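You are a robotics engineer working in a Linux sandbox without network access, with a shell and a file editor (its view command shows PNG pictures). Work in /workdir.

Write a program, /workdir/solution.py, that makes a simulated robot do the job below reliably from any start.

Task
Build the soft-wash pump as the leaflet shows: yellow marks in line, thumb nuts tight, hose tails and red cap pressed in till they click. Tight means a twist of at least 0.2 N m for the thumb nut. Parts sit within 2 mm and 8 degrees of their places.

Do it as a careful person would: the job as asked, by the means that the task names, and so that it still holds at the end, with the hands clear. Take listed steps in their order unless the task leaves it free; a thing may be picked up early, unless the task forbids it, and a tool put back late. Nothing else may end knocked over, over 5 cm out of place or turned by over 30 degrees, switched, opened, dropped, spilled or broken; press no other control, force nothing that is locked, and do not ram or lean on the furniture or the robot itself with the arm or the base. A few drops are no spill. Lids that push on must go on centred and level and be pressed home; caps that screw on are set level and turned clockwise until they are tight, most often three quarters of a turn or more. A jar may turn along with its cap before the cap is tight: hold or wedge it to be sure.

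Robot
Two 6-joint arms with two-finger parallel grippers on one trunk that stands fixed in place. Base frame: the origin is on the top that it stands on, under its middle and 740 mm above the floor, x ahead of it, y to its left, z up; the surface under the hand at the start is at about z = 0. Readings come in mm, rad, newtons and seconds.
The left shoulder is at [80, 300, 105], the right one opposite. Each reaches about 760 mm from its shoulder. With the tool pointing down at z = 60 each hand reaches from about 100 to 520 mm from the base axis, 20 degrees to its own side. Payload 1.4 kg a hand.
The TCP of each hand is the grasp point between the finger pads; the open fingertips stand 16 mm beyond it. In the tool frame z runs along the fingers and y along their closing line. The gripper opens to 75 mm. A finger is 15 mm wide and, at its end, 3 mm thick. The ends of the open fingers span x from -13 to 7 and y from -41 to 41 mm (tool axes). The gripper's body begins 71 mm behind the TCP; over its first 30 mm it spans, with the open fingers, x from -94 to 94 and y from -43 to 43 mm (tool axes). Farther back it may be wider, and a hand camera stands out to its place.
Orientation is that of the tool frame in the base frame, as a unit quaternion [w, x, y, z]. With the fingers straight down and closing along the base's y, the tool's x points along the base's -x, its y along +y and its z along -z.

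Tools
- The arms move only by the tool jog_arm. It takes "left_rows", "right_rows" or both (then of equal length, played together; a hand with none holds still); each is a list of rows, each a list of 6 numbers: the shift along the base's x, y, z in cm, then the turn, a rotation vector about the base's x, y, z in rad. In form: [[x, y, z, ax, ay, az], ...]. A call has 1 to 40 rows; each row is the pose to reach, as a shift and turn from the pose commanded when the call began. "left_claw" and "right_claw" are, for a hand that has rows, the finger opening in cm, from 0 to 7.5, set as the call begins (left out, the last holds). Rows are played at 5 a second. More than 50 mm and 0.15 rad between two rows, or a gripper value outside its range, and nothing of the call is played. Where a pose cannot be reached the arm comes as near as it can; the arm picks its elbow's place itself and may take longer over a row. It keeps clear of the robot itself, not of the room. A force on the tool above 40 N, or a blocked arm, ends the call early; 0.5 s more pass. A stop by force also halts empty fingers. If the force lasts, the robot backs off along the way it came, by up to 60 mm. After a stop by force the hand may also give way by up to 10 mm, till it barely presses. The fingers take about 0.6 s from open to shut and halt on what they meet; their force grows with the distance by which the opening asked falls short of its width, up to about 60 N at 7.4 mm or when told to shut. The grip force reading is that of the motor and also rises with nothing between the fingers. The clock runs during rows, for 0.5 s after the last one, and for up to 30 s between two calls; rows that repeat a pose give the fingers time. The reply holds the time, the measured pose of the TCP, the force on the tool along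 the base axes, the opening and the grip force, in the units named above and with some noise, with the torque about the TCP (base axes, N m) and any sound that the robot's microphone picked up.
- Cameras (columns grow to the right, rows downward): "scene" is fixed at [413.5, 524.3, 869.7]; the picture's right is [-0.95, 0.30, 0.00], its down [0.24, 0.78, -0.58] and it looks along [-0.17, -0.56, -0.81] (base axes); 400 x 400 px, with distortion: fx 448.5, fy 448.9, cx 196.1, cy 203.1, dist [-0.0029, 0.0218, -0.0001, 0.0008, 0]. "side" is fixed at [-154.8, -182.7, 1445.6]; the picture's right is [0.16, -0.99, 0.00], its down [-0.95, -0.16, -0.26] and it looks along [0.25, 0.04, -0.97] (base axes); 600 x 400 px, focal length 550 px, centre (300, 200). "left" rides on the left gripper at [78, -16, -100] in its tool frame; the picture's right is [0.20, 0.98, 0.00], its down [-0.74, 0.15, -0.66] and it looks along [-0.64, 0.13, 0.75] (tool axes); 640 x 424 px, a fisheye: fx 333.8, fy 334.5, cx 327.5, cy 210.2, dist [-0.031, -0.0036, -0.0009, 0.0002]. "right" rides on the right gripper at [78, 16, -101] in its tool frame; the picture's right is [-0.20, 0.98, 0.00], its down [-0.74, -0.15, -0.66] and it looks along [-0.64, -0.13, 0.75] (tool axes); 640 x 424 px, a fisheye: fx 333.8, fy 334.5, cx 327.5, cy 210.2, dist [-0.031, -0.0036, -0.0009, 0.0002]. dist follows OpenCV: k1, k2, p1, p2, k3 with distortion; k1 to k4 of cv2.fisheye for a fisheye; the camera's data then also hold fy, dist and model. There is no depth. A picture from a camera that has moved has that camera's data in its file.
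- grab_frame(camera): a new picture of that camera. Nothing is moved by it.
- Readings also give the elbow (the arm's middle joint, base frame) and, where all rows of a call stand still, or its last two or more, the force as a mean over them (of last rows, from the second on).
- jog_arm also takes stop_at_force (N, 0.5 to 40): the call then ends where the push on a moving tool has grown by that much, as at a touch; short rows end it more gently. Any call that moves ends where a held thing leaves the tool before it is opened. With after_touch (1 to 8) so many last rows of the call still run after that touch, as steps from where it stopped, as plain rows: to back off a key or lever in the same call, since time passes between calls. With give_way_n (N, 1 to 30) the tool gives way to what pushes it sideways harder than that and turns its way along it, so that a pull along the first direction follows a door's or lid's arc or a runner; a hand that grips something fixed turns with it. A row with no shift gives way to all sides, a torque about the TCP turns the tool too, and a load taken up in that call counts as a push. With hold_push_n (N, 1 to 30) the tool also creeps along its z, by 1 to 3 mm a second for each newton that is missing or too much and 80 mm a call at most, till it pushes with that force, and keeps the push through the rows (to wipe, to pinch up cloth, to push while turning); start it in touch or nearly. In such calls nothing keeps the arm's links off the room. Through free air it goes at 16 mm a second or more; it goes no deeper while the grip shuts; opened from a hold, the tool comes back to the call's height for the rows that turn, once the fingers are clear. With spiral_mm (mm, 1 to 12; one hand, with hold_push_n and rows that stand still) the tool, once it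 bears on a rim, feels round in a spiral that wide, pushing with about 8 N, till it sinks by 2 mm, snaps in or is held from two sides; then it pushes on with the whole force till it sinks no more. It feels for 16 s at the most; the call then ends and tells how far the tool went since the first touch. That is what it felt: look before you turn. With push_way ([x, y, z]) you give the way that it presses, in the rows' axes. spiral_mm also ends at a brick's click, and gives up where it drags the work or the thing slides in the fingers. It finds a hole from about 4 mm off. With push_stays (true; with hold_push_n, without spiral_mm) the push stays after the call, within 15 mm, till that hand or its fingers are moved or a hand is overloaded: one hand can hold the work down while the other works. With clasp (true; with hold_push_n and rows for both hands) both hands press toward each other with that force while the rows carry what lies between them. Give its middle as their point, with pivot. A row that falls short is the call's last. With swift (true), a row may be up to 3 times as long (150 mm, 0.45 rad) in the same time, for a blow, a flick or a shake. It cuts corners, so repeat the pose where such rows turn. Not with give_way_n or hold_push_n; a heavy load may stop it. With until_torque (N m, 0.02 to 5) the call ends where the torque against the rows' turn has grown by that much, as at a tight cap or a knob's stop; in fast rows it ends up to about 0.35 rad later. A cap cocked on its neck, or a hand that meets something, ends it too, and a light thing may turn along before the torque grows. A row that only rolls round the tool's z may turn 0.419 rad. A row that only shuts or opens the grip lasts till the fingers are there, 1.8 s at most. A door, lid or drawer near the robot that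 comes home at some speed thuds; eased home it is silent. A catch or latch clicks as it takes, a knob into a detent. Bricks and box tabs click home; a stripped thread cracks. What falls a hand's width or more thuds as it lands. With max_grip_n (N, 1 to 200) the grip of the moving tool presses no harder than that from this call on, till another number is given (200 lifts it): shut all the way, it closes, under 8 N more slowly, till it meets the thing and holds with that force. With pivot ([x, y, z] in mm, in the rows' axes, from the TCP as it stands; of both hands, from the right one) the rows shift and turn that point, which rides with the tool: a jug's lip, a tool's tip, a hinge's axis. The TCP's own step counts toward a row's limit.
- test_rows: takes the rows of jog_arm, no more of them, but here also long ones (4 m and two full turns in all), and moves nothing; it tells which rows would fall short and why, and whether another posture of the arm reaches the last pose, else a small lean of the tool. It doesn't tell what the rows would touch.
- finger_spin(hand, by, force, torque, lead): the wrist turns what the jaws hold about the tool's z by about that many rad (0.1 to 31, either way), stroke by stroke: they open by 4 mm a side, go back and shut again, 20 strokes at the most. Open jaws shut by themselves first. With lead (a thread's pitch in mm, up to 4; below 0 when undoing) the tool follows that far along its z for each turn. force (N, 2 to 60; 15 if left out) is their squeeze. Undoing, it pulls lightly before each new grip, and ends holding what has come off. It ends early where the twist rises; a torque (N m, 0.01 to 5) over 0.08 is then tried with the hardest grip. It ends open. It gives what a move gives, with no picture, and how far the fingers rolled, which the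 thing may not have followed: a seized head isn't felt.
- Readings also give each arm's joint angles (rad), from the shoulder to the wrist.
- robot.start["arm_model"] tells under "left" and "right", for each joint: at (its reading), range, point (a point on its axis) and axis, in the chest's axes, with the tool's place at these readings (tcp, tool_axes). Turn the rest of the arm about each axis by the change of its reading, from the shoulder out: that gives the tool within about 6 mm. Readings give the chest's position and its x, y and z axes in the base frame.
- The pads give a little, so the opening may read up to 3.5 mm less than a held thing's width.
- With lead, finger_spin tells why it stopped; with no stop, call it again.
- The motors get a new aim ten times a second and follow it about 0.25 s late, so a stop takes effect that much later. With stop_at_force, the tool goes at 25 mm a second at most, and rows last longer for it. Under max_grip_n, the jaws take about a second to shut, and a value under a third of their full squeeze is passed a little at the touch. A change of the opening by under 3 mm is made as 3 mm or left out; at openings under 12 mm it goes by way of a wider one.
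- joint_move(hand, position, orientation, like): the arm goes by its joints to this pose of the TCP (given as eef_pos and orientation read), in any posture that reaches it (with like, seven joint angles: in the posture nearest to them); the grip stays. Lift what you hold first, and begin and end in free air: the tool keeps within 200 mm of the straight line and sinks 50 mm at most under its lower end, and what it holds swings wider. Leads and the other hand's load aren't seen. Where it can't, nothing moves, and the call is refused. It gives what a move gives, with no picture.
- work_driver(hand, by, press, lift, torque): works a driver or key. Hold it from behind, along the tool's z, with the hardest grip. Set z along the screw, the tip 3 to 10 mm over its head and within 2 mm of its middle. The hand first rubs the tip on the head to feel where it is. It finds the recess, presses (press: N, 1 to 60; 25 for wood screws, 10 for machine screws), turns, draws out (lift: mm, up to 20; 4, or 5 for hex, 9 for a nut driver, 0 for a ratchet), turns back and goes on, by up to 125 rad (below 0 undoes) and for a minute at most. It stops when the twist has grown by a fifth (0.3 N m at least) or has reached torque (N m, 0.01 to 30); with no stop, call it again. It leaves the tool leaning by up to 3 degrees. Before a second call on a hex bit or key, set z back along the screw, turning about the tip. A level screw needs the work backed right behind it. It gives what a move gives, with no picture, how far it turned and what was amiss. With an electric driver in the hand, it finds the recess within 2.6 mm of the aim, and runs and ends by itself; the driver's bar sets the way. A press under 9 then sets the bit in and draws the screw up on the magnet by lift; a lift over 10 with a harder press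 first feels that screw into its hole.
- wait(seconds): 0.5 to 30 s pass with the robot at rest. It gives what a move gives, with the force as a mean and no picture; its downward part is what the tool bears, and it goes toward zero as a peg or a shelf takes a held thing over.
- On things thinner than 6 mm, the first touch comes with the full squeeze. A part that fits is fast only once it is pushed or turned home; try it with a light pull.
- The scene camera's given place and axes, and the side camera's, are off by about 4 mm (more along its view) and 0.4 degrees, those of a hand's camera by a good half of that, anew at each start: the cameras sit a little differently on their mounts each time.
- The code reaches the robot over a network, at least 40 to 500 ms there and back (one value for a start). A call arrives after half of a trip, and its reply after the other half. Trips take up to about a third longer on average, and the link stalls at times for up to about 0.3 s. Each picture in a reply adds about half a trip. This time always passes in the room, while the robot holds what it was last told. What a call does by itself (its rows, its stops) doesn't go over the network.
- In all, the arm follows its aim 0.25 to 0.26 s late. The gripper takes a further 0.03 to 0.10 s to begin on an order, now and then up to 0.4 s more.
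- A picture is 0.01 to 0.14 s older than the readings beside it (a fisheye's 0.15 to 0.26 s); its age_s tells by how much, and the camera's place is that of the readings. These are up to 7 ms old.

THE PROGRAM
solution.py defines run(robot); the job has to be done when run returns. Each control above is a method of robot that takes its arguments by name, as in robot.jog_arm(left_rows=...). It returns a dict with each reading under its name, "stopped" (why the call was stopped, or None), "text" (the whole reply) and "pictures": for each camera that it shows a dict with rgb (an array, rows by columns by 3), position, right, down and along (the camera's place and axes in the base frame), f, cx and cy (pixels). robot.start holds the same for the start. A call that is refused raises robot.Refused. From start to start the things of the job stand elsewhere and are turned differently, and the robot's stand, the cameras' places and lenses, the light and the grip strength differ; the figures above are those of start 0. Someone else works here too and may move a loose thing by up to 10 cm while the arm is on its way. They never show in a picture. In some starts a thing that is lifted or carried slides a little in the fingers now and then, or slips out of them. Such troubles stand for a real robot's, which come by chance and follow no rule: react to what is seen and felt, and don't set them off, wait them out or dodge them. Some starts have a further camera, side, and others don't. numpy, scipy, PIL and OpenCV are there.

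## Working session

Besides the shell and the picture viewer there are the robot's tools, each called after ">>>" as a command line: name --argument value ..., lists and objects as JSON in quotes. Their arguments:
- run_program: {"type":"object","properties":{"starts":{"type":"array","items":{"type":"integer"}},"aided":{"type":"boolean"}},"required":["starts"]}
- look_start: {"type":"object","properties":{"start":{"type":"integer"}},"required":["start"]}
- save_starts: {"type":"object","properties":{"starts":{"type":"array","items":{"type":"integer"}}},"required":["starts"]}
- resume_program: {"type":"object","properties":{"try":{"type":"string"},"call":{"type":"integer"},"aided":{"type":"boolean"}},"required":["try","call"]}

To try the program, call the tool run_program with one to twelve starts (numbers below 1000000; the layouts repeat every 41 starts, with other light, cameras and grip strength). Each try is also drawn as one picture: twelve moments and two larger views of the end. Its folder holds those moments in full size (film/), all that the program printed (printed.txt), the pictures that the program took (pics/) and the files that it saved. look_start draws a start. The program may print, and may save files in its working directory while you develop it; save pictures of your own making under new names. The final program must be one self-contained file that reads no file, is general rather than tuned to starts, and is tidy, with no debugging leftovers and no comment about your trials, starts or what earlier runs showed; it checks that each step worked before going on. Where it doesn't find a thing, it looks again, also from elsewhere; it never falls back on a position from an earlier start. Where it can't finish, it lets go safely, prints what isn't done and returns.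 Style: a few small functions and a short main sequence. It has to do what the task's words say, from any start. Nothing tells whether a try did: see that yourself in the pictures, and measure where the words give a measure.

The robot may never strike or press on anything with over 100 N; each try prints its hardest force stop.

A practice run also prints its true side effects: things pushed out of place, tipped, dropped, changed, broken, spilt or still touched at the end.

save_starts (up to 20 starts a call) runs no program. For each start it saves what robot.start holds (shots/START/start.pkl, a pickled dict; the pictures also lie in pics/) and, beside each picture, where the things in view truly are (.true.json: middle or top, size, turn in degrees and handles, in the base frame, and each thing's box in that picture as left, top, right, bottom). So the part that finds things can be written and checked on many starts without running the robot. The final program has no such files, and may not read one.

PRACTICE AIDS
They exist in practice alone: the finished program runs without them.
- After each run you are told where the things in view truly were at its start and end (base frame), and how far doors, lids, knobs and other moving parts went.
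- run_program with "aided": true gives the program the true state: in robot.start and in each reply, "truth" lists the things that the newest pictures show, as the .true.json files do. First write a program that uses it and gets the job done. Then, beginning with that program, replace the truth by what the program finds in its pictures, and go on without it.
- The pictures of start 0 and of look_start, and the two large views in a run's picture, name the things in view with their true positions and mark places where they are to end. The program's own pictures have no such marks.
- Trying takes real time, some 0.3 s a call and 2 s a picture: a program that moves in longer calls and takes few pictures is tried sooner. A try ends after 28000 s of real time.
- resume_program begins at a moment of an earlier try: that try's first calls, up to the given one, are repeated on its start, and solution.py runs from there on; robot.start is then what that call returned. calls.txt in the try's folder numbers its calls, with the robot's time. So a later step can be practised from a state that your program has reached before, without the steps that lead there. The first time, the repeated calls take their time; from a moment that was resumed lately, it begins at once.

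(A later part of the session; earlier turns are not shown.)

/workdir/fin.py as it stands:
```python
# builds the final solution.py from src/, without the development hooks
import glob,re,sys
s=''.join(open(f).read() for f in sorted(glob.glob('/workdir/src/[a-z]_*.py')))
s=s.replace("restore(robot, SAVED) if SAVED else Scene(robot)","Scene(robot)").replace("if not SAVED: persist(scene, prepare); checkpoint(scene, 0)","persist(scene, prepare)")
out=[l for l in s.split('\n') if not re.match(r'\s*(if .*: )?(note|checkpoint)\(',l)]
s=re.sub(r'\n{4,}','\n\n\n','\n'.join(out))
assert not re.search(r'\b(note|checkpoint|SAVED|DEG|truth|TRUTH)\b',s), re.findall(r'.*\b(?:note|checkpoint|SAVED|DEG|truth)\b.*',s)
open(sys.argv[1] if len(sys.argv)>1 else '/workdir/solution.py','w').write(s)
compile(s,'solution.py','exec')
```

```bash
cd /workdir; python3 fin.py; md5sum solution.py; awk 'length>128' solution.py | wc -l; python3 -m pyflakes solution.py 2>/dev/null | head; diff /tmp/final_056.py solution.py; cp solution.py /tmp/final_060.py; rm -rf /tmp/src_060; cp -r src /tmp/src_060; ls runs | sed 's/.*start//' | sort -n | uniq | tr '\n' ' ' | tail -c 330
```

```text
226f11c4f06ef1432bd7272b21e3732c  solution.py
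0
775a776,778
>     def on_rack(self, place):
>         return np.isclose(self.level(place), RACK_TOP)
> 
1267c1270
<         if level == RACK_TOP and len(shape.solids) > 1:
---
>         if np.isclose(level, RACK_TOP) and len(shape.solids) > 1:
1275a1279
>     thing.evidence = np.mean([(fit.share - 0.3) * fit.count for fit in fits])
1280a1285,1296
> def grey_on_rack(scene, shots, kinds, place, others, expected):
>     """The grey part that meets the most edges at the place; against the grey rack its hue tells little."""
>     others = [*others, (RACK, shifted(scene.ground(), -2.5 * UP))]
>     guesses = [] if expected is None else [(expected.kind, expected.frame)]
>     for kind in (kind for kind in kinds if kind not in PLATES and KINDS[kind].hue == "grey"):
>         for frames in rest_poses(scene, kind, place):
>             slid = sorted((slide_over(shots, kind, frame, 15) for frame in frames), key=lambda pair: -pair[1])
>             guesses += [(kind, frame) for frame, _ in slid[:3]]
>     things = [judged(shots, kind, frame, others) for kind, frame in guesses]
>     return max(things, key=lambda thing: thing.evidence * (1.2 if thing.frame[2, 3] < RACK_TOP - 3 else 1))
> 
> 
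1282a1299,1300
>     if hue == "grey" and scene.on_rack(place) and {"piston", "tail"} & set(kinds):
>         return grey_on_rack(scene, shots, kinds, place, others, expected)
1351c1369
<     """Adds the missing parts that the shots show within reach of the middle."""
---
>     """Adds the missing parts that the shots show within reach of the middle; the rack, where they show least, comes last."""
1354c1372
<         plain = thing.edges > 0.42 and filled > 0.5 and thing.edges + filled > 1.12
---
>         plain = thing.edges > 0.42 and filled > 0.5 and thing.edges + filled > (1.35 if scene.on_rack(thing.middle) else 1.12)
1368,1370c1386,1390
<     for hue, place in hue_peaks(shots, kinds, middle, reach):
<         if best_shots(shots, place):
<             accept(small_part(scene, best_shots(shots, place), kinds, hue, place, scene.bodies()))
---
>     for on_rack in (False, True):
>         kinds = missing(scene)
>         for hue, place in hue_peaks(shots, kinds, middle, reach):
>             if scene.on_rack(place) == on_rack and best_shots(shots, place):
>                 accept(small_part(scene, best_shots(shots, place), kinds, hue, place, scene.bodies()))
1659c1679
<         bounds = [(-np.pi, np.pi), (-0.5, 0.5), (-1.1, 1.1), (hold.low + 3, hold.high - 3), (8, 13)]
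---
>         bounds = [(-np.pi, np.pi), (-0.5, 0.5), (-1.1, 1.1), (hold.low + 2.8, hold.high - 2.8), (8, 13)]
1689c1709,1710
<         found = small_part(scene, shots, KINDS, KINDS[thing.kind].hue, thing.middle, others, Thing(thing.kind, near))
---
>         kinds = sorted({seat.kind for seat in STEPS[scene.done:]})
>         found = small_part(scene, shots, kinds, KINDS[thing.kind].hue, thing.middle, others, Thing(thing.kind, near))
1693c1714,1715
<     plain = found.edges > 0.35 and fill(shot, found.kind, found.frame) > 0.45 * KINDS[found.kind].share
---
>     filled = fill(shot, found.kind, found.frame) / KINDS[found.kind].share
>     plain = found.edges > 0.35 and filled > 0.45 or scene.on_rack(found.middle) and found.edges > 0.5 and filled > 0.1
2261c2283
<         except (Trouble, scene.robot.Refused) as trouble:
---
>         except (Trouble, ValueError, scene.robot.Refused) as trouble:
2278c2300
<     except (Trouble, robot.Refused) as trouble:
---
>     except Exception as trouble:
2281c2303
<         with contextlib.suppress(Trouble, robot.Refused):
---
>         with contextlib.suppress(Trouble, ValueError, robot.Refused):
5 306 307 308 310 311 312 313 314 315 316 317 318 319 320 321 322 323 324 325 326 327 328 329 330 331 332 333 334 335 336 337 338 339 340 341 342 343 344 345 346 347 348 349 350 351 352 353 354 355 356 357 358 359 360 361 362 363 364 365 366 367 368 369 370 371 372 373 374 375 376 377 378 379 380 381 391 401 405 406 410 422 451 
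```

>>> run_program --starts '[463,446,382,383,384,385,386,387,388,389,432,504]'

```text
start 463: the program ran to its end; ended at 3164 s after 1505 calls; force stops 0; side effects: none; picture: runs/060_start463/film.png
truly, at the start (base frame, mm): cam bearing middle [435.0, -180.0, 6.0], turned 10.0 degrees; drive housing middle [227.0, 269.0, 10.0], turned -14.0 degrees; diaphragm plate middle [265.0, 496.0, 8.0], turned 119.0 degrees; diaphragm piston middle [173.0, -33.0, 8.0], turned -58.0 degrees; inlet valve middle [462.0, 176.0, 8.0], turned 174.0 degrees; diaphragm piston middle [506.0, -130.0, 8.0], turned -139.0 degrees; inlet valve middle [487.0, -81.0, 8.0], turned 58.0 degrees; diaphragm piston middle [180.0, -150.0, 8.0], turned 15.0 degrees; valve plate middle [412.0, 346.0, 15.0], turned -85.0 degrees; outlet valve middle [247.0, 179.0, 8.0], turned 91.0 degrees; pump cover middle [493.0, 500.0, 22.0], turned -66.0 degrees; thumb nut middle [539.0, -84.0, 13.0], turned 160.0 degrees; thumb nut middle [464.0, 243.0, 13.0], turned 8.0 degrees; thumb nut middle [217.0, 130.0, 13.0], turned 34.0 degrees; hose tail middle [365.0, 42.0, 25.0], turned -81.0 degrees; hose tail middle [325.0, 90.0, 8.0], turned 104.0 degrees
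truly, at the end (base frame, mm): cam bearing middle [355.0, 185.0, 108.0], turned 1.0 degrees; drive housing middle [354.0, 185.0, 112.0], turned 29.0 degrees; diaphragm plate middle [355.0, 185.0, 130.0], turned 29.0 degrees; diaphragm piston middle [368.0, 207.0, 127.0], turned 29.0 degrees; inlet valve middle [367.0, 208.0, 148.0], turned -87.0 degrees; diaphragm piston middle [330.0, 186.0, 127.0], turned -125.0 degrees; inlet valve middle [329.0, 187.0, 148.0], turned -35.0 degrees; diaphragm piston middle [367.0, 164.0, 127.0], turned 78.0 degrees; valve plate middle [355.0, 186.0, 141.0], turned -91.0 degrees; outlet valve middle [354.0, 186.0, 158.0], turned 145.0 degrees; pump cover middle [355.0, 185.0, 168.0], turned -91.0 degrees; thumb nut middle [398.0, 184.0, 180.0], turned 176.0 degrees; thumb nut middle [334.0, 223.0, 180.0], turned 0.0 degrees; thumb nut middle [333.0, 148.0, 180.0], turned -172.0 degrees; hose tail middle [374.0, 217.0, 186.0], turned -73.0 degrees; hose tail middle [373.0, 153.0, 186.0], turned -111.0 degrees
Trying again: row 4 steps farther than a row can; nothing moved
Trying again: the diaphragm is not where it was
Trying again: the inlet is not where it was
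Trying again: the nut is not where it was
The pump is built.

start 446: the program ran to its end; ended at 3554 s after 1258 calls; force stops 0; side effects: none; picture: runs/060_start446/film.png
truly, at the start (base frame, mm): cam bearing middle [87.0, -20.0, 6.0], turned 16.0 degrees; drive housing middle [187.0, 580.0, 10.0], turned -103.0 degrees; diaphragm plate middle [130.0, 159.0, 8.0], turned 173.0 degrees; diaphragm piston middle [400.0, 125.0, 8.0], turned 131.0 degrees; inlet valve middle [213.0, 46.0, 8.0], turned -59.0 degrees; diaphragm piston middle [136.0, 45.0, 8.0], turned 6.0 degrees; inlet valve middle [198.0, -73.0, 8.0], turned 134.0 degrees; diaphragm piston middle [301.0, 104.0, 8.0], turned -81.0 degrees; inlet valve middle [471.0, -55.0, 8.0], turned 18.0 degrees; valve plate middle [325.0, 343.0, 15.0], turned -94.0 degrees; outlet valve middle [413.0, -81.0, 8.0], turned 1.0 degrees; pump cover middle [412.0, 533.0, 22.0], turned 7.0 degrees; thumb nut middle [222.0, -165.0, 13.0], turned 21.0 degrees; thumb nut middle [287.0, -213.0, 13.0], turned 24.0 degrees; thumb nut middle [38.0, 100.0, 13.0], turned -110.0 degrees; hose tail middle [423.0, 196.0, 8.0], turned 138.0 degrees
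truly, at the end (base frame, mm): cam bearing middle [305.0, 185.0, 108.0], turned 85.0 degrees; drive housing middle [305.0, 186.0, 112.0], turned 149.0 degrees; diaphragm plate middle [305.0, 186.0, 130.0], turned 149.0 degrees; diaphragm piston middle [318.0, 208.0, 127.0], turned -120.0 degrees; inlet valve middle [279.0, 187.0, 148.0], turned -31.0 degrees; diaphragm piston middle [317.0, 164.0, 127.0], turned 55.0 degrees; inlet valve middle [317.0, 207.0, 148.0], turned 76.0 degrees; valve plate middle [304.0, 186.0, 141.0], turned -91.0 degrees; pump cover middle [305.0, 185.0, 168.0], turned -91.0 degrees; thumb nut middle [348.0, 184.0, 180.0], turned -136.0 degrees; thumb nut middle [284.0, 223.0, 180.0], turned 79.0 degrees; thumb nut middle [283.0, 148.0, 180.0], turned 54.0 degrees; hose tail middle [324.0, 217.0, 186.0], turned 100.0 degrees; hose tail middle [323.0, 153.0, 186.0], turned -89.0 degrees; pressure cap middle [305.0, 185.0, 194.0], turned 141.0 degrees; pump motor middle [305.0, 185.0, 90.0], turned -91.0 degrees
Trying again: the piston lies otherwise than was thought
Trying again: the piston lies otherwise than was thought
The pump is built.

start 382: the program ran to its end; ended at 2932 s after 1194 calls; force stops 0; side effects: none; picture: runs/060_start382/film.png
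truly, at the start (base frame, mm): cam bearing middle [243.0, -21.0, 6.0], turned -88.0 degrees; drive housing middle [129.0, 80.0, 10.0], turned 82.0 degrees; diaphragm plate middle [288.0, 305.0, 8.0], turned 83.0 degrees; diaphragm piston middle [132.0, -147.0, 8.0], turned -6.0 degrees; inlet valve middle [232.0, -68.0, 8.0], turned -40.0 degrees; diaphragm piston middle [126.0, -28.0, 8.0], turned 46.0 degrees; inlet valve middle [182.0, -104.0, 8.0], turned -100.0 degrees; diaphragm piston middle [488.0, -348.0, 8.0], turned 75.0 degrees; inlet valve middle [468.0, -24.0, 8.0], turned 143.0 degrees; valve plate middle [448.0, 200.0, 15.0], turned 100.0 degrees; outlet valve middle [515.0, -256.0, 8.0], turned -49.0 degrees; pump cover middle [453.0, 345.0, 22.0], turned -6.0 degrees; thumb nut middle [447.0, -427.0, 13.0], turned 50.0 degrees; thumb nut middle [492.0, -144.0, 13.0], turned 156.0 degrees; thumb nut middle [287.0, 66.0, 13.0], turned -21.0 degrees; hose tail middle [241.0, -256.0, 8.0], turned -144.0 degrees
truly, at the end (base frame, mm): cam bearing middle [355.0, -15.0, 108.0], turned -99.0 degrees; drive housing middle [355.0, -14.0, 112.0], turned 29.0 degrees; diaphragm plate middle [355.0, -14.0, 130.0], turned 29.0 degrees; diaphragm piston middle [368.0, -36.0, 127.0], turned 33.0 degrees; inlet valve middle [367.0, 8.0, 148.0], turned -42.0 degrees; diaphragm piston middle [330.0, -13.0, 127.0], turned 10.0 degrees; inlet valve middle [367.0, -36.0, 148.0], turned -82.0 degrees; inlet valve middle [330.0, -13.0, 148.0], turned 100.0 degrees; valve plate middle [355.0, -14.0, 141.0], turned 29.0 degrees; pump cover middle [355.0, -14.0, 168.0], turned -91.0 degrees; thumb nut middle [398.0, -16.0, 180.0], turned 140.0 degrees; thumb nut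 middle [333.0, -52.0, 180.0], turned 112.0 degrees; thumb nut middle [334.0, 23.0, 180.0], turned 171.0 degrees; hose tail middle [374.0, 17.0, 186.0], turned 144.0 degrees; hose tail middle [373.0, -47.0, 186.0], turned -110.0 degrees; pressure cap middle [355.0, -14.0, 194.0], turned 74.0 degrees
Trying again: the piston is not where it was
The pump is built.

start 383: the program ran to its end; ended at 2882 s after 1155 calls; force stops 0; side effects: none; picture: runs/060_start383/film.png
truly, at the start (base frame, mm): cam bearing middle [465.0, -177.0, 6.0], turned -76.0 degrees; drive housing middle [155.0, -48.0, 10.0], turned 31.0 degrees; diaphragm plate middle [113.0, 113.0, 8.0], turned 56.0 degrees; diaphragm piston middle [386.0, -466.0, 8.0], turned 78.0 degrees; inlet valve middle [256.0, 10.0, 8.0], turned 90.0 degrees; diaphragm piston middle [133.0, -324.0, 8.0], turned 39.0 degrees; inlet valve middle [348.0, -477.0, 8.0], turned 64.0 degrees; diaphragm piston middle [216.0, -150.0, 8.0], turned 36.0 degrees; inlet valve middle [236.0, -204.0, 8.0], turned 130.0 degrees; valve plate middle [440.0, 41.0, 15.0], turned -113.0 degrees; outlet valve middle [497.0, -303.0, 8.0], turned 87.0 degrees; pump cover middle [431.0, 230.0, 22.0], turned -3.0 degrees; thumb nut middle [474.0, -424.0, 13.0], turned 98.0 degrees; thumb nut middle [164.0, -209.0, 13.0], turned -168.0 degrees; thumb nut middle [457.0, -309.0, 13.0], turned 74.0 degrees; hose tail middle [524.0, -364.0, 8.0], turned -144.0 degrees
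truly, at the end (base frame, mm): cam bearing middle [355.0, -115.0, 108.0], turned -51.0 degrees; drive housing middle [354.0, -115.0, 112.0], turned 29.0 degrees; diaphragm plate middle [354.0, -115.0, 130.0], turned 29.0 degrees; inlet valve middle [366.0, -137.0, 148.0], turned 88.0 degrees; diaphragm piston middle [367.0, -93.0, 127.0], turned -107.0 degrees; diaphragm piston middle [329.0, -114.0, 127.0], turned 33.0 degrees; inlet valve middle [367.0, -94.0, 148.0], turned 160.0 degrees; valve plate middle [354.0, -115.0, 141.0], turned -91.0 degrees; outlet valve middle [354.0, -115.0, 158.0], turned 106.0 degrees; pump cover middle [354.0, -115.0, 168.0], turned -91.0 degrees; thumb nut middle [398.0, -116.0, 180.0], turned 128.0 degrees; thumb nut middle [334.0, -77.0, 180.0], turned 138.0 degrees; thumb nut middle [333.0, -152.0, 180.0], turned 81.0 degrees; hose tail middle [374.0, -83.0, 186.0], turned 60.0 degrees; hose tail middle [372.0, -147.0, 186.0], turned -42.0 degrees; pressure cap middle [354.0, -115.0, 194.0], turned 0.0 degrees
The pump is built.

start 384: the program ran to its end; ended at 3144 s after 1338 calls; force stops 0; side effects: none; picture: runs/060_start384/film.png
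truly, at the start (base frame, mm): cam bearing middle [244.0, -108.0, 6.0], turned 157.0 degrees; drive housing middle [155.0, 175.0, 10.0], turned -180.0 degrees; diaphragm plate middle [158.0, 12.0, 8.0], turned -157.0 degrees; diaphragm piston middle [193.0, -149.0, 8.0], turned -93.0 degrees; inlet valve middle [442.0, 67.0, 8.0], turned 36.0 degrees; diaphragm piston middle [374.0, -387.0, 8.0], turned 17.0 degrees; inlet valve middle [477.0, -238.0, 8.0], turned 18.0 degrees; diaphragm piston middle [562.0, -311.0, 8.0], turned 84.0 degrees; inlet valve middle [566.0, -236.0, 8.0], turned -74.0 degrees; valve plate middle [370.0, 167.0, 15.0], turned -66.0 degrees; outlet valve middle [486.0, -337.0, 8.0], turned 39.0 degrees; pump cover middle [388.0, 392.0, 22.0], turned 162.0 degrees; thumb nut middle [433.0, -399.0, 13.0], turned -18.0 degrees; thumb nut middle [471.0, -99.0, 13.0], turned 55.0 degrees; thumb nut middle [184.0, -307.0, 13.0], turned 63.0 degrees; hose tail middle [461.0, -18.0, 8.0], turned 77.0 degrees
truly, at the end (base frame, mm): cam bearing middle [355.0, -15.0, 108.0], turned 178.0 degrees; drive housing middle [355.0, -14.0, 112.0], turned 149.0 degrees; diaphragm plate middle [355.0, -14.0, 130.0], turned 149.0 degrees; diaphragm piston middle [368.0, 8.0, 127.0], turned -84.0 degrees; inlet valve middle [367.0, -36.0, 148.0], turned 25.0 degrees; diaphragm piston middle [367.0, -35.0, 127.0], turned 59.0 degrees; inlet valve middle [368.0, 8.0, 148.0], turned 54.0 degrees; inlet valve middle [330.0, -13.0, 148.0], turned -125.0 degrees; valve plate middle [355.0, -14.0, 141.0], turned -91.0 degrees; pump cover middle [355.0, -14.0, 168.0], turned -91.0 degrees; thumb nut middle [398.0, -16.0, 180.0], turned -148.0 degrees; thumb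 nut middle [334.0, 23.0, 180.0], turned 95.0 degrees; thumb nut middle [333.0, -52.0, 180.0], turned 154.0 degrees; hose tail middle [374.0, 17.0, 186.0], turned 77.0 degrees; hose tail middle [373.0, -47.0, 186.0], turned -116.0 degrees; pressure cap middle [355.0, -14.0, 194.0], turned -39.0 degrees
Trying again: the plate is not where it was
Trying again: the plate is not where it was
The pump is built.

start 385: the program ran to its end; ended at 2650 s after 1079 calls; force stops 0; side effects: none; picture: runs/060_start385/film.png
truly, at the start (base frame, mm): cam bearing middle [117.0, 196.0, 6.0], turned -45.0 degrees; drive housing middle [205.0, 345.0, 10.0], turned 3.0 degrees; diaphragm plate middle [314.0, 555.0, 8.0], turned -32.0 degrees; diaphragm piston middle [234.0, 165.0, 8.0], turned 29.0 degrees; inlet valve middle [188.0, -99.0, 8.0], turned -11.0 degrees; diaphragm piston middle [380.0, 284.0, 8.0], turned -78.0 degrees; inlet valve middle [489.0, 157.0, 8.0], turned -81.0 degrees; diaphragm piston middle [454.0, 196.0, 8.0], turned 45.0 degrees; inlet valve middle [469.0, -5.0, 8.0], turned 172.0 degrees; valve plate middle [433.0, 371.0, 15.0], turned -82.0 degrees; outlet valve middle [169.0, 59.0, 8.0], turned 32.0 degrees; pump cover middle [493.0, 524.0, 22.0], turned -146.0 degrees; thumb nut middle [377.0, 93.0, 13.0], turned 55.0 degrees; thumb nut middle [460.0, 95.0, 13.0], turned 63.0 degrees; thumb nut middle [250.0, -71.0, 13.0], turned -134.0 degrees; hose tail middle [469.0, -168.0, 8.0], turned -30.0 degrees
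truly, at the end (base frame, mm): cam bearing middle [355.0, 185.0, 108.0], turned -117.0 degrees; drive housing middle [355.0, 186.0, 112.0], turned -91.0 degrees; diaphragm plate middle [355.0, 186.0, 130.0], turned -91.0 degrees; diaphragm piston middle [367.0, 208.0, 127.0], turned 48.0 degrees; inlet valve middle [367.0, 207.0, 148.0], turned 75.0 degrees; diaphragm piston middle [367.0, 164.0, 127.0], turned -93.0 degrees; inlet valve middle [366.0, 164.0, 148.0], turned -64.0 degrees; diaphragm piston middle [330.0, 186.0, 127.0], turned 102.0 degrees; inlet valve middle [329.0, 186.0, 148.0], turned -170.0 degrees; valve plate middle [355.0, 186.0, 141.0], turned -91.0 degrees; outlet valve middle [355.0, 185.0, 158.0], turned 72.0 degrees; pump cover middle [355.0, 185.0, 168.0], turned -91.0 degrees; thumb nut middle [334.0, 222.0, 180.0], turned 150.0 degrees; thumb nut middle [398.0, 184.0, 180.0], turned 100.0 degrees; thumb nut middle [333.0, 148.0, 180.0], turned 147.0 degrees; hose tail middle [373.0, 153.0, 186.0], turned -74.0 degrees
The pump is built.

start 386: the program ran to its end; ended at 2712 s after 1131 calls; force stops 0; side effects: none; picture: runs/060_start386/film.png
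truly, at the start (base frame, mm): cam bearing middle [168.0, 56.0, 6.0], turned -60.0 degrees; drive housing middle [218.0, 370.0, 10.0], turned -31.0 degrees; diaphragm plate middle [194.0, 570.0, 8.0], turned -5.0 degrees; diaphragm piston middle [452.0, -183.0, 8.0], turned -134.0 degrees; inlet valve middle [411.0, -227.0, 8.0], turned -51.0 degrees; diaphragm piston middle [213.0, 251.0, 8.0], turned 16.0 degrees; inlet valve middle [210.0, 135.0, 8.0], turned -156.0 degrees; diaphragm piston middle [217.0, 211.0, 8.0], turned 55.0 degrees; inlet valve middle [350.0, 89.0, 8.0], turned -116.0 degrees; valve plate middle [443.0, 337.0, 15.0], turned -87.0 degrees; outlet valve middle [444.0, 208.0, 8.0], turned 9.0 degrees; pump cover middle [433.0, 487.0, 22.0], turned -89.0 degrees; thumb nut middle [217.0, -146.0, 13.0], turned -39.0 degrees; thumb nut middle [270.0, -5.0, 13.0], turned -110.0 degrees; thumb nut middle [498.0, -201.0, 13.0], turned -79.0 degrees; hose tail middle [333.0, -154.0, 8.0], turned -96.0 degrees
truly, at the end (base frame, mm): cam bearing middle [355.0, 185.0, 108.0], turned -78.0 degrees; drive housing middle [354.0, 186.0, 112.0], turned -91.0 degrees; diaphragm plate middle [354.0, 186.0, 130.0], turned -91.0 degrees; inlet valve middle [368.0, 208.0, 148.0], turned -62.0 degrees; diaphragm piston middle [367.0, 208.0, 127.0], turned 25.0 degrees; diaphragm piston middle [329.0, 187.0, 127.0], turned 43.0 degrees; inlet valve middle [367.0, 164.0, 148.0], turned 152.0 degrees; valve plate middle [355.0, 186.0, 141.0], turned -91.0 degrees; outlet valve middle [355.0, 186.0, 158.0], turned 137.0 degrees; pump cover middle [355.0, 185.0, 168.0], turned -91.0 degrees; thumb nut middle [333.0, 148.0, 180.0], turned 177.0 degrees;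 thumb nut middle [334.0, 223.0, 180.0], turned -152.0 degrees; thumb nut middle [398.0, 184.0, 180.0], turned 176.0 degrees; hose tail middle [373.0, 153.0, 186.0], turned -121.0 degrees; hose tail middle [374.0, 217.0, 186.0], turned 96.0 degrees; pressure cap middle [355.0, 185.0, 194.0], turned -12.0 degrees
The pump is built.

start 387: the program ran to its end; ended at 3226 s after 1223 calls; force stops 0; side effects: none; picture: runs/060_start387/film.png
truly, at the start (base frame, mm): cam bearing middle [206.0, 256.0, 6.0], turned 97.0 degrees; drive housing middle [255.0, 372.0, 10.0], turned -73.0 degrees; diaphragm plate middle [247.0, 544.0, 8.0], turned -73.0 degrees; diaphragm piston middle [465.0, 113.0, 8.0], turned 74.0 degrees; inlet valve middle [481.0, -100.0, 8.0], turned -79.0 degrees; diaphragm piston middle [139.0, 40.0, 8.0], turned 130.0 degrees; inlet valve middle [133.0, 114.0, 8.0], turned -172.0 degrees; diaphragm piston middle [497.0, 56.0, 8.0], turned 176.0 degrees; inlet valve middle [427.0, 94.0, 8.0], turned -74.0 degrees; valve plate middle [416.0, 351.0, 15.0], turned -118.0 degrees; outlet valve middle [343.0, 79.0, 8.0], turned 68.0 degrees; pump cover middle [499.0, 559.0, 22.0], turned -16.0 degrees; thumb nut middle [558.0, -143.0, 13.0], turned -3.0 degrees; thumb nut middle [481.0, -29.0, 13.0], turned -160.0 degrees; thumb nut middle [247.0, -178.0, 13.0], turned -109.0 degrees; hose tail middle [466.0, 188.0, 8.0], turned 164.0 degrees
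truly, at the end (base frame, mm): cam bearing middle [355.0, 185.0, 108.0], turned -5.0 degrees; drive housing middle [355.0, 186.0, 112.0], turned -91.0 degrees; diaphragm plate middle [355.0, 186.0, 130.0], turned -91.0 degrees; diaphragm piston middle [366.0, 164.0, 127.0], turned 40.0 degrees; inlet valve middle [330.0, 187.0, 148.0], turned -12.0 degrees; diaphragm piston middle [368.0, 208.0, 127.0], turned -154.0 degrees; inlet valve middle [368.0, 208.0, 148.0], turned -106.0 degrees; diaphragm piston middle [329.0, 187.0, 127.0], turned 173.0 degrees; inlet valve middle [366.0, 164.0, 148.0], turned -125.0 degrees; valve plate middle [355.0, 186.0, 141.0], turned -91.0 degrees; pump cover middle [355.0, 186.0, 168.0], turned -91.0 degrees; thumb nut middle [333.0, 148.0, 180.0], turned 136.0 degrees; thumb nut middle [398.0, 184.0, 180.0], turned -166.0 degrees; thumb nut middle [334.0, 223.0, 180.0], turned 166.0 degrees; hose tail middle [374.0, 217.0, 186.0], turned 122.0 degrees; hose tail middle [372.0, 153.0, 186.0], turned -105.0 degrees
Trying again: the housing is not where it was
Trying again: the inlet was missed
The pump is built.

start 388: the program ran to its end; ended at 3120 s after 1227 calls; force stops 0; side effects: none; picture: runs/060_start388/film.png
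truly, at the start (base frame, mm): cam bearing middle [375.0, -7.0, 6.0], turned -116.0 degrees; drive housing middle [231.0, 92.0, 10.0], turned -1.0 degrees; diaphragm plate middle [282.0, 412.0, 8.0], turned -8.0 degrees; diaphragm piston middle [114.0, 106.0, 8.0], turned -82.0 degrees; inlet valve middle [315.0, 8.0, 8.0], turned 79.0 degrees; diaphragm piston middle [278.0, 244.0, 8.0], turned 107.0 degrees; inlet valve middle [293.0, -9.0, 8.0], turned -170.0 degrees; diaphragm piston middle [207.0, -190.0, 8.0], turned -151.0 degrees; inlet valve middle [482.0, 24.0, 8.0], turned -47.0 degrees; valve plate middle [432.0, 232.0, 15.0], turned 151.0 degrees; outlet valve middle [165.0, -209.0, 8.0], turned 15.0 degrees; pump cover middle [441.0, 417.0, 22.0], turned 166.0 degrees; thumb nut middle [307.0, -297.0, 13.0], turned 109.0 degrees; thumb nut middle [101.0, -101.0, 13.0], turned 119.0 degrees; thumb nut middle [472.0, 114.0, 13.0], turned -95.0 degrees; hose tail middle [467.0, -21.0, 8.0], turned -175.0 degrees
truly, at the end (base frame, mm): drive housing middle [355.0, 86.0, 112.0], turned 29.0 degrees; diaphragm plate middle [355.0, 86.0, 130.0], turned -91.0 degrees; diaphragm piston middle [367.0, 108.0, 127.0], turned -132.0 degrees; diaphragm piston middle [330.0, 87.0, 127.0], turned 83.0 degrees; valve plate middle [355.0, 86.0, 141.0], turned 149.0 degrees; pump cover middle [355.0, 86.0, 168.0], turned -91.0 degrees; thumb nut middle [333.0, 48.0, 180.0], turned 169.0 degrees; thumb nut middle [398.0, 84.0, 180.0], turned 168.0 degrees; thumb nut middle [334.0, 123.0, 180.0], turned 101.0 degrees; hose tail middle [374.0, 117.0, 186.0], turned 95.0 degrees; hose tail middle [373.0, 53.0, 186.0], turned -78.0 degrees; pressure cap middle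 [355.0, 86.0, 194.0], turned 74.0 degrees
Trying again: the inlet lies otherwise than was thought
The pump is built.

start 389: the program ran to its end; ended at 2974 s after 1190 calls; force stops 0; side effects: none; picture: runs/060_start389/film.png
truly, at the start (base frame, mm): cam bearing middle [279.0, 176.0, 6.0], turned 41.0 degrees; drive housing middle [150.0, 17.0, 10.0], turned -51.0 degrees; diaphragm plate middle [220.0, 339.0, 8.0], turned -146.0 degrees; diaphragm piston middle [510.0, -272.0, 8.0], turned -78.0 degrees; inlet valve middle [264.0, -364.0, 8.0], turned 67.0 degrees; diaphragm piston middle [453.0, -39.0, 8.0], turned 141.0 degrees; inlet valve middle [432.0, 79.0, 8.0], turned -97.0 degrees; diaphragm piston middle [369.0, -433.0, 8.0], turned 74.0 degrees; inlet valve middle [132.0, -175.0, 8.0], turned 68.0 degrees; valve plate middle [379.0, 181.0, 15.0], turned 170.0 degrees; outlet valve middle [446.0, 33.0, 8.0], turned 175.0 degrees; pump cover middle [431.0, 377.0, 22.0], turned -52.0 degrees; thumb nut middle [252.0, -142.0, 13.0], turned -17.0 degrees; thumb nut middle [228.0, -216.0, 13.0], turned -64.0 degrees; thumb nut middle [177.0, -98.0, 13.0], turned 66.0 degrees; hose tail middle [478.0, -89.0, 8.0], turned 166.0 degrees
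truly, at the end (base frame, mm): cam bearing middle [355.0, -15.0, 108.0], turned 21.0 degrees; drive housing middle [354.0, -15.0, 112.0], turned -91.0 degrees; diaphragm plate middle [354.0, -15.0, 130.0], turned 149.0 degrees; diaphragm piston middle [329.0, -14.0, 127.0], turned 88.0 degrees; inlet valve middle [329.0, -15.0, 148.0], turned -100.0 degrees; inlet valve middle [367.0, 6.0, 148.0], turned 88.0 degrees; valve plate middle [354.0, -15.0, 141.0], turned 149.0 degrees; outlet valve middle [354.0, -15.0, 158.0], turned -137.0 degrees; pump cover middle [354.0, -15.0, 168.0], turned -91.0 degrees; thumb nut middle [333.0, -52.0, 180.0], turned 157.0 degrees; thumb nut middle [398.0, -16.0, 180.0], turned 25.0 degrees; thumb nut middle [334.0, 23.0, 180.0], turned 122.0 degrees; hose tail middle [373.0, 16.0, 186.0], turned -135.0 degrees; hose tail middle [372.0, -48.0, 186.0], turned -49.0 degrees; pressure cap middle [354.0, -15.0, 194.0], turned 118.0 degrees
Trying again: the piston was missed
Trying again: the tail is not where it was
The pump is built.

start 432: the program ran to its end; ended at 3095 s after 1212 calls; force stops 0; side effects: none; picture: runs/060_start432/film.png
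truly, at the start (base frame, mm): cam bearing middle [110.0, 59.0, 6.0], turned -108.0 degrees; drive housing middle [239.0, 263.0, 10.0], turned -143.0 degrees; diaphragm plate middle [186.0, 474.0, 8.0], turned -4.0 degrees; diaphragm piston middle [443.0, -3.0, 8.0], turned -46.0 degrees; inlet valve middle [51.0, -58.0, 8.0], turned 84.0 degrees; diaphragm piston middle [253.0, 46.0, 8.0], turned -1.0 degrees; inlet valve middle [475.0, -117.0, 8.0], turned -62.0 degrees; diaphragm piston middle [186.0, 5.0, 8.0], turned 117.0 degrees; inlet valve middle [443.0, 77.0, 8.0], turned -34.0 degrees; valve plate middle [442.0, 244.0, 15.0], turned -97.0 degrees; outlet valve middle [457.0, 142.0, 8.0], turned -93.0 degrees; pump cover middle [422.0, 410.0, 22.0], turned 29.0 degrees; thumb nut middle [174.0, -245.0, 13.0], turned -179.0 degrees; thumb nut middle [190.0, -85.0, 13.0], turned 14.0 degrees; thumb nut middle [235.0, 95.0, 13.0], turned 68.0 degrees; hose tail middle [248.0, -177.0, 8.0], turned 34.0 degrees
truly, at the end (base frame, mm): cam bearing middle [355.0, 85.0, 108.0], turned -140.0 degrees; drive housing middle [355.0, 86.0, 112.0], turned 149.0 degrees; diaphragm plate middle [355.0, 85.0, 130.0], turned -91.0 degrees; inlet valve middle [367.0, 64.0, 148.0], turned 70.0 degrees; diaphragm piston middle [367.0, 64.0, 127.0], turned 17.0 degrees; inlet valve middle [368.0, 108.0, 148.0], turned -33.0 degrees; diaphragm piston middle [368.0, 107.0, 127.0], turned 93.0 degrees; valve plate middle [355.0, 86.0, 141.0], turned -91.0 degrees; outlet valve middle [355.0, 86.0, 158.0], turned -87.0 degrees; pump cover middle [355.0, 86.0, 168.0], turned -91.0 degrees; thumb nut middle [398.0, 84.0, 180.0], turned 171.0 degrees; thumb nut middle [333.0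, 48.0, 180.0], turned 102.0 degrees; thumb nut middle [334.0, 123.0, 180.0], turned 71.0 degrees; hose tail middle [373.0, 53.0, 186.0], turned -116.0 degrees; hose tail middle [374.0, 117.0, 186.0], turned 34.0 degrees; pressure cap middle [355.0, 86.0, 195.0], turned -79.0 degrees
Trying again: the inlet did not go in
The pump is built.

start 504: the program ran to its end; ended at 3647 s after 1462 calls; force stops 0; side effects: none; picture: runs/060_start504/film.png
truly, at the start (base frame, mm): cam bearing middle [435.0, -180.0, 6.0], turned 10.0 degrees; drive housing middle [227.0, 269.0, 10.0], turned -14.0 degrees; diaphragm plate middle [265.0, 496.0, 8.0], turned 119.0 degrees; diaphragm piston middle [173.0, -33.0, 8.0], turned -58.0 degrees; inlet valve middle [462.0, 176.0, 8.0], turned 174.0 degrees; diaphragm piston middle [506.0, -130.0, 8.0], turned -139.0 degrees; inlet valve middle [487.0, -81.0, 8.0], turned 58.0 degrees; diaphragm piston middle [180.0, -150.0, 8.0], turned 15.0 degrees; inlet valve middle [229.0, -89.0, 8.0], turned -45.0 degrees; valve plate middle [412.0, 346.0, 15.0], turned -85.0 degrees; outlet valve middle [247.0, 179.0, 8.0], turned 91.0 degrees; pump cover middle [493.0, 500.0, 22.0], turned -66.0 degrees; thumb nut middle [539.0, -84.0, 13.0], turned 160.0 degrees; thumb nut middle [464.0, 243.0, 13.0], turned 8.0 degrees; thumb nut middle [217.0, 130.0, 13.0], turned 34.0 degrees; hose tail middle [365.0, 42.0, 25.0], turned -81.0 degrees
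truly, at the end (base frame, mm): cam bearing middle [355.0, 185.0, 108.0], turned 45.0 degrees; drive housing middle [355.0, 185.0, 112.0], turned 29.0 degrees; diaphragm plate middle [355.0, 185.0, 130.0], turned 29.0 degrees; inlet valve middle [366.0, 164.0, 148.0], turned -140.0 degrees; diaphragm piston middle [330.0, 186.0, 127.0], turned -124.0 degrees; inlet valve middle [367.0, 207.0, 148.0], turned 53.0 degrees; valve plate middle [354.0, 186.0, 141.0], turned -91.0 degrees; outlet valve middle [354.0, 186.0, 158.0], turned 140.0 degrees; pump cover middle [355.0, 185.0, 168.0], turned -91.0 degrees; thumb nut middle [333.0, 148.0, 180.0], turned 146.0 degrees; thumb nut middle [334.0, 223.0, 180.0], turned 41.0 degrees; thumb nut middle [398.0, 184.0, 180.0], turned 86.0 degrees; hose tail middle [374.0, 217.0, 186.0], turned -66.0 degrees; hose tail middle [373.0, 153.0, 186.0], turned -119.0 degrees; pressure cap middle [355.0, 185.0, 194.0], turned 29.0 degrees; pump motor middle [355.0, 185.0, 90.0], turned -91.0 degrees
Trying again: the bearing is not where it was
Trying again: the inlet was missed
Trying again: the inlet was missed
Trying again: row 6 steps farther than a row can; nothing moved
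Trying again: the inlet is not where it was
Trying again: the inlet lies otherwise than was thought
Trying again: the inlet was missed
The pump is built.
```

```bash
cd /workdir; md5sum solution.py; python3 - <<'E'
import cv2,glob,numpy as np
im=cv2.imread('runs/060_start463/film.png'); print(im.shape)
E
cat endsheet.py; python3 endsheet.py 060; for s in 463 504; do grep -n -B2 -A3 -i "refus\|farther" runs/060_start$s/calls.txt | cut -c1-200 | head -12; done; grep -n "def play" -A32 src/e_arm.py
```

```text
226f11c4f06ef1432bd7272b21e3732c  solution.py
(1000, 1280, 3)
import cv2,glob,sys,numpy as np
ims=[]
for d in sorted(glob.glob(f'/workdir/runs/{sys.argv[1]}_*')):
    fs=sorted(glob.glob(d+'/pics/*.png'),key=lambda f:int(f.split('/')[-1].split('_')[0]))
    im=cv2.imread(fs[-1]); h=cv2.cvtColor(im,cv2.COLOR_BGR2HSV)
    red=((h[...,0]<7)|(h[...,0]>172))&(h[...,1]>150)&(h[...,2]>40)
    n,lab,st,c=cv2.connectedComponentsWithStats(red.astype(np.uint8)); k=1+st[1:,4].argmax() if n>1 else 0
    x,y=c[k]; M=np.array([[1.1,0,160-1.1*x],[0,1.1,160-1.1*y]]); im=cv2.warpAffine((255*(im/255.)**0.7).astype(np.uint8),M,(320,320),flags=cv2.INTER_CUBIC)
    cv2.putText(im,d[-3:],(4,16),0,0.6,(0,255,255),2); ims.append(im)
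while len(ims)%4: ims.append(ims[0]*0)
cv2.imwrite('/workdir/v/a.png',np.vstack([np.hstack(ims[i:i+4]) for i in range(0,len(ims),4)]))
127:    def play(self, path, **options):
128-        """Plays joint angles as rows; tells whether all of them were played."""
129-        for first in range(0, len(path), 40):
130-            part = path[first:first + 40]
131-            self.take(self.robot.jog_arm(**self.rows(part), **options))
132-            if self.reply["stopped"] or "out of reach" in self.reply["text"] or "the measured one" in self.reply["text"]:
133-                self.aim = self.angles
134-                return False
135-            self.aim = part[-1]
136-        return True
137-
138-    def stretch(self, start, end, pace=1.0):
139-        """Joint angles from start to end, in steps that one row may take."""
140-        frames = self.chain.forward(np.linspace(start, end, 9))
141-        steps = np.abs([between(a, b) for a, b in zip(frames, frames[1:])])
142-        size = max(np.linalg.norm(steps[:, :3], axis=1).max() / 42, np.linalg.norm(steps[:, 3:], axis=1).max() / 0.135)
143-        return np.linspace(start, end, int(8 * size / pace) + 2)[1:]
144-
145-    def sweep(self, *stops, pace=1.0):
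146-        stops = (self.aim,) + stops
147-        rows = []
148-        for start, end in zip(stops, stops[1:]):
149-            if np.abs(end - start).max() > 1e-6:
150-                steps = self.stretch(start, end, pace)
151-                before = steps[-2] if len(steps) > 1 else start
152-                rows += [0.6 * start + 0.4 * steps[0], *steps[:-1], 0.35 * before + 0.65 * end, end]
153-        return self.play(rows + [stops[-1]])
154-
155-    def tremor(self, sizes):
156-        """Small swings of all joints, to and fro from row to row."""
157-        return np.outer(np.asarray(sizes) * (-1) ** np.arange(len(sizes)), self.SHAKE)
158-
159-    def settle(self, size=0.02, count=10):
```

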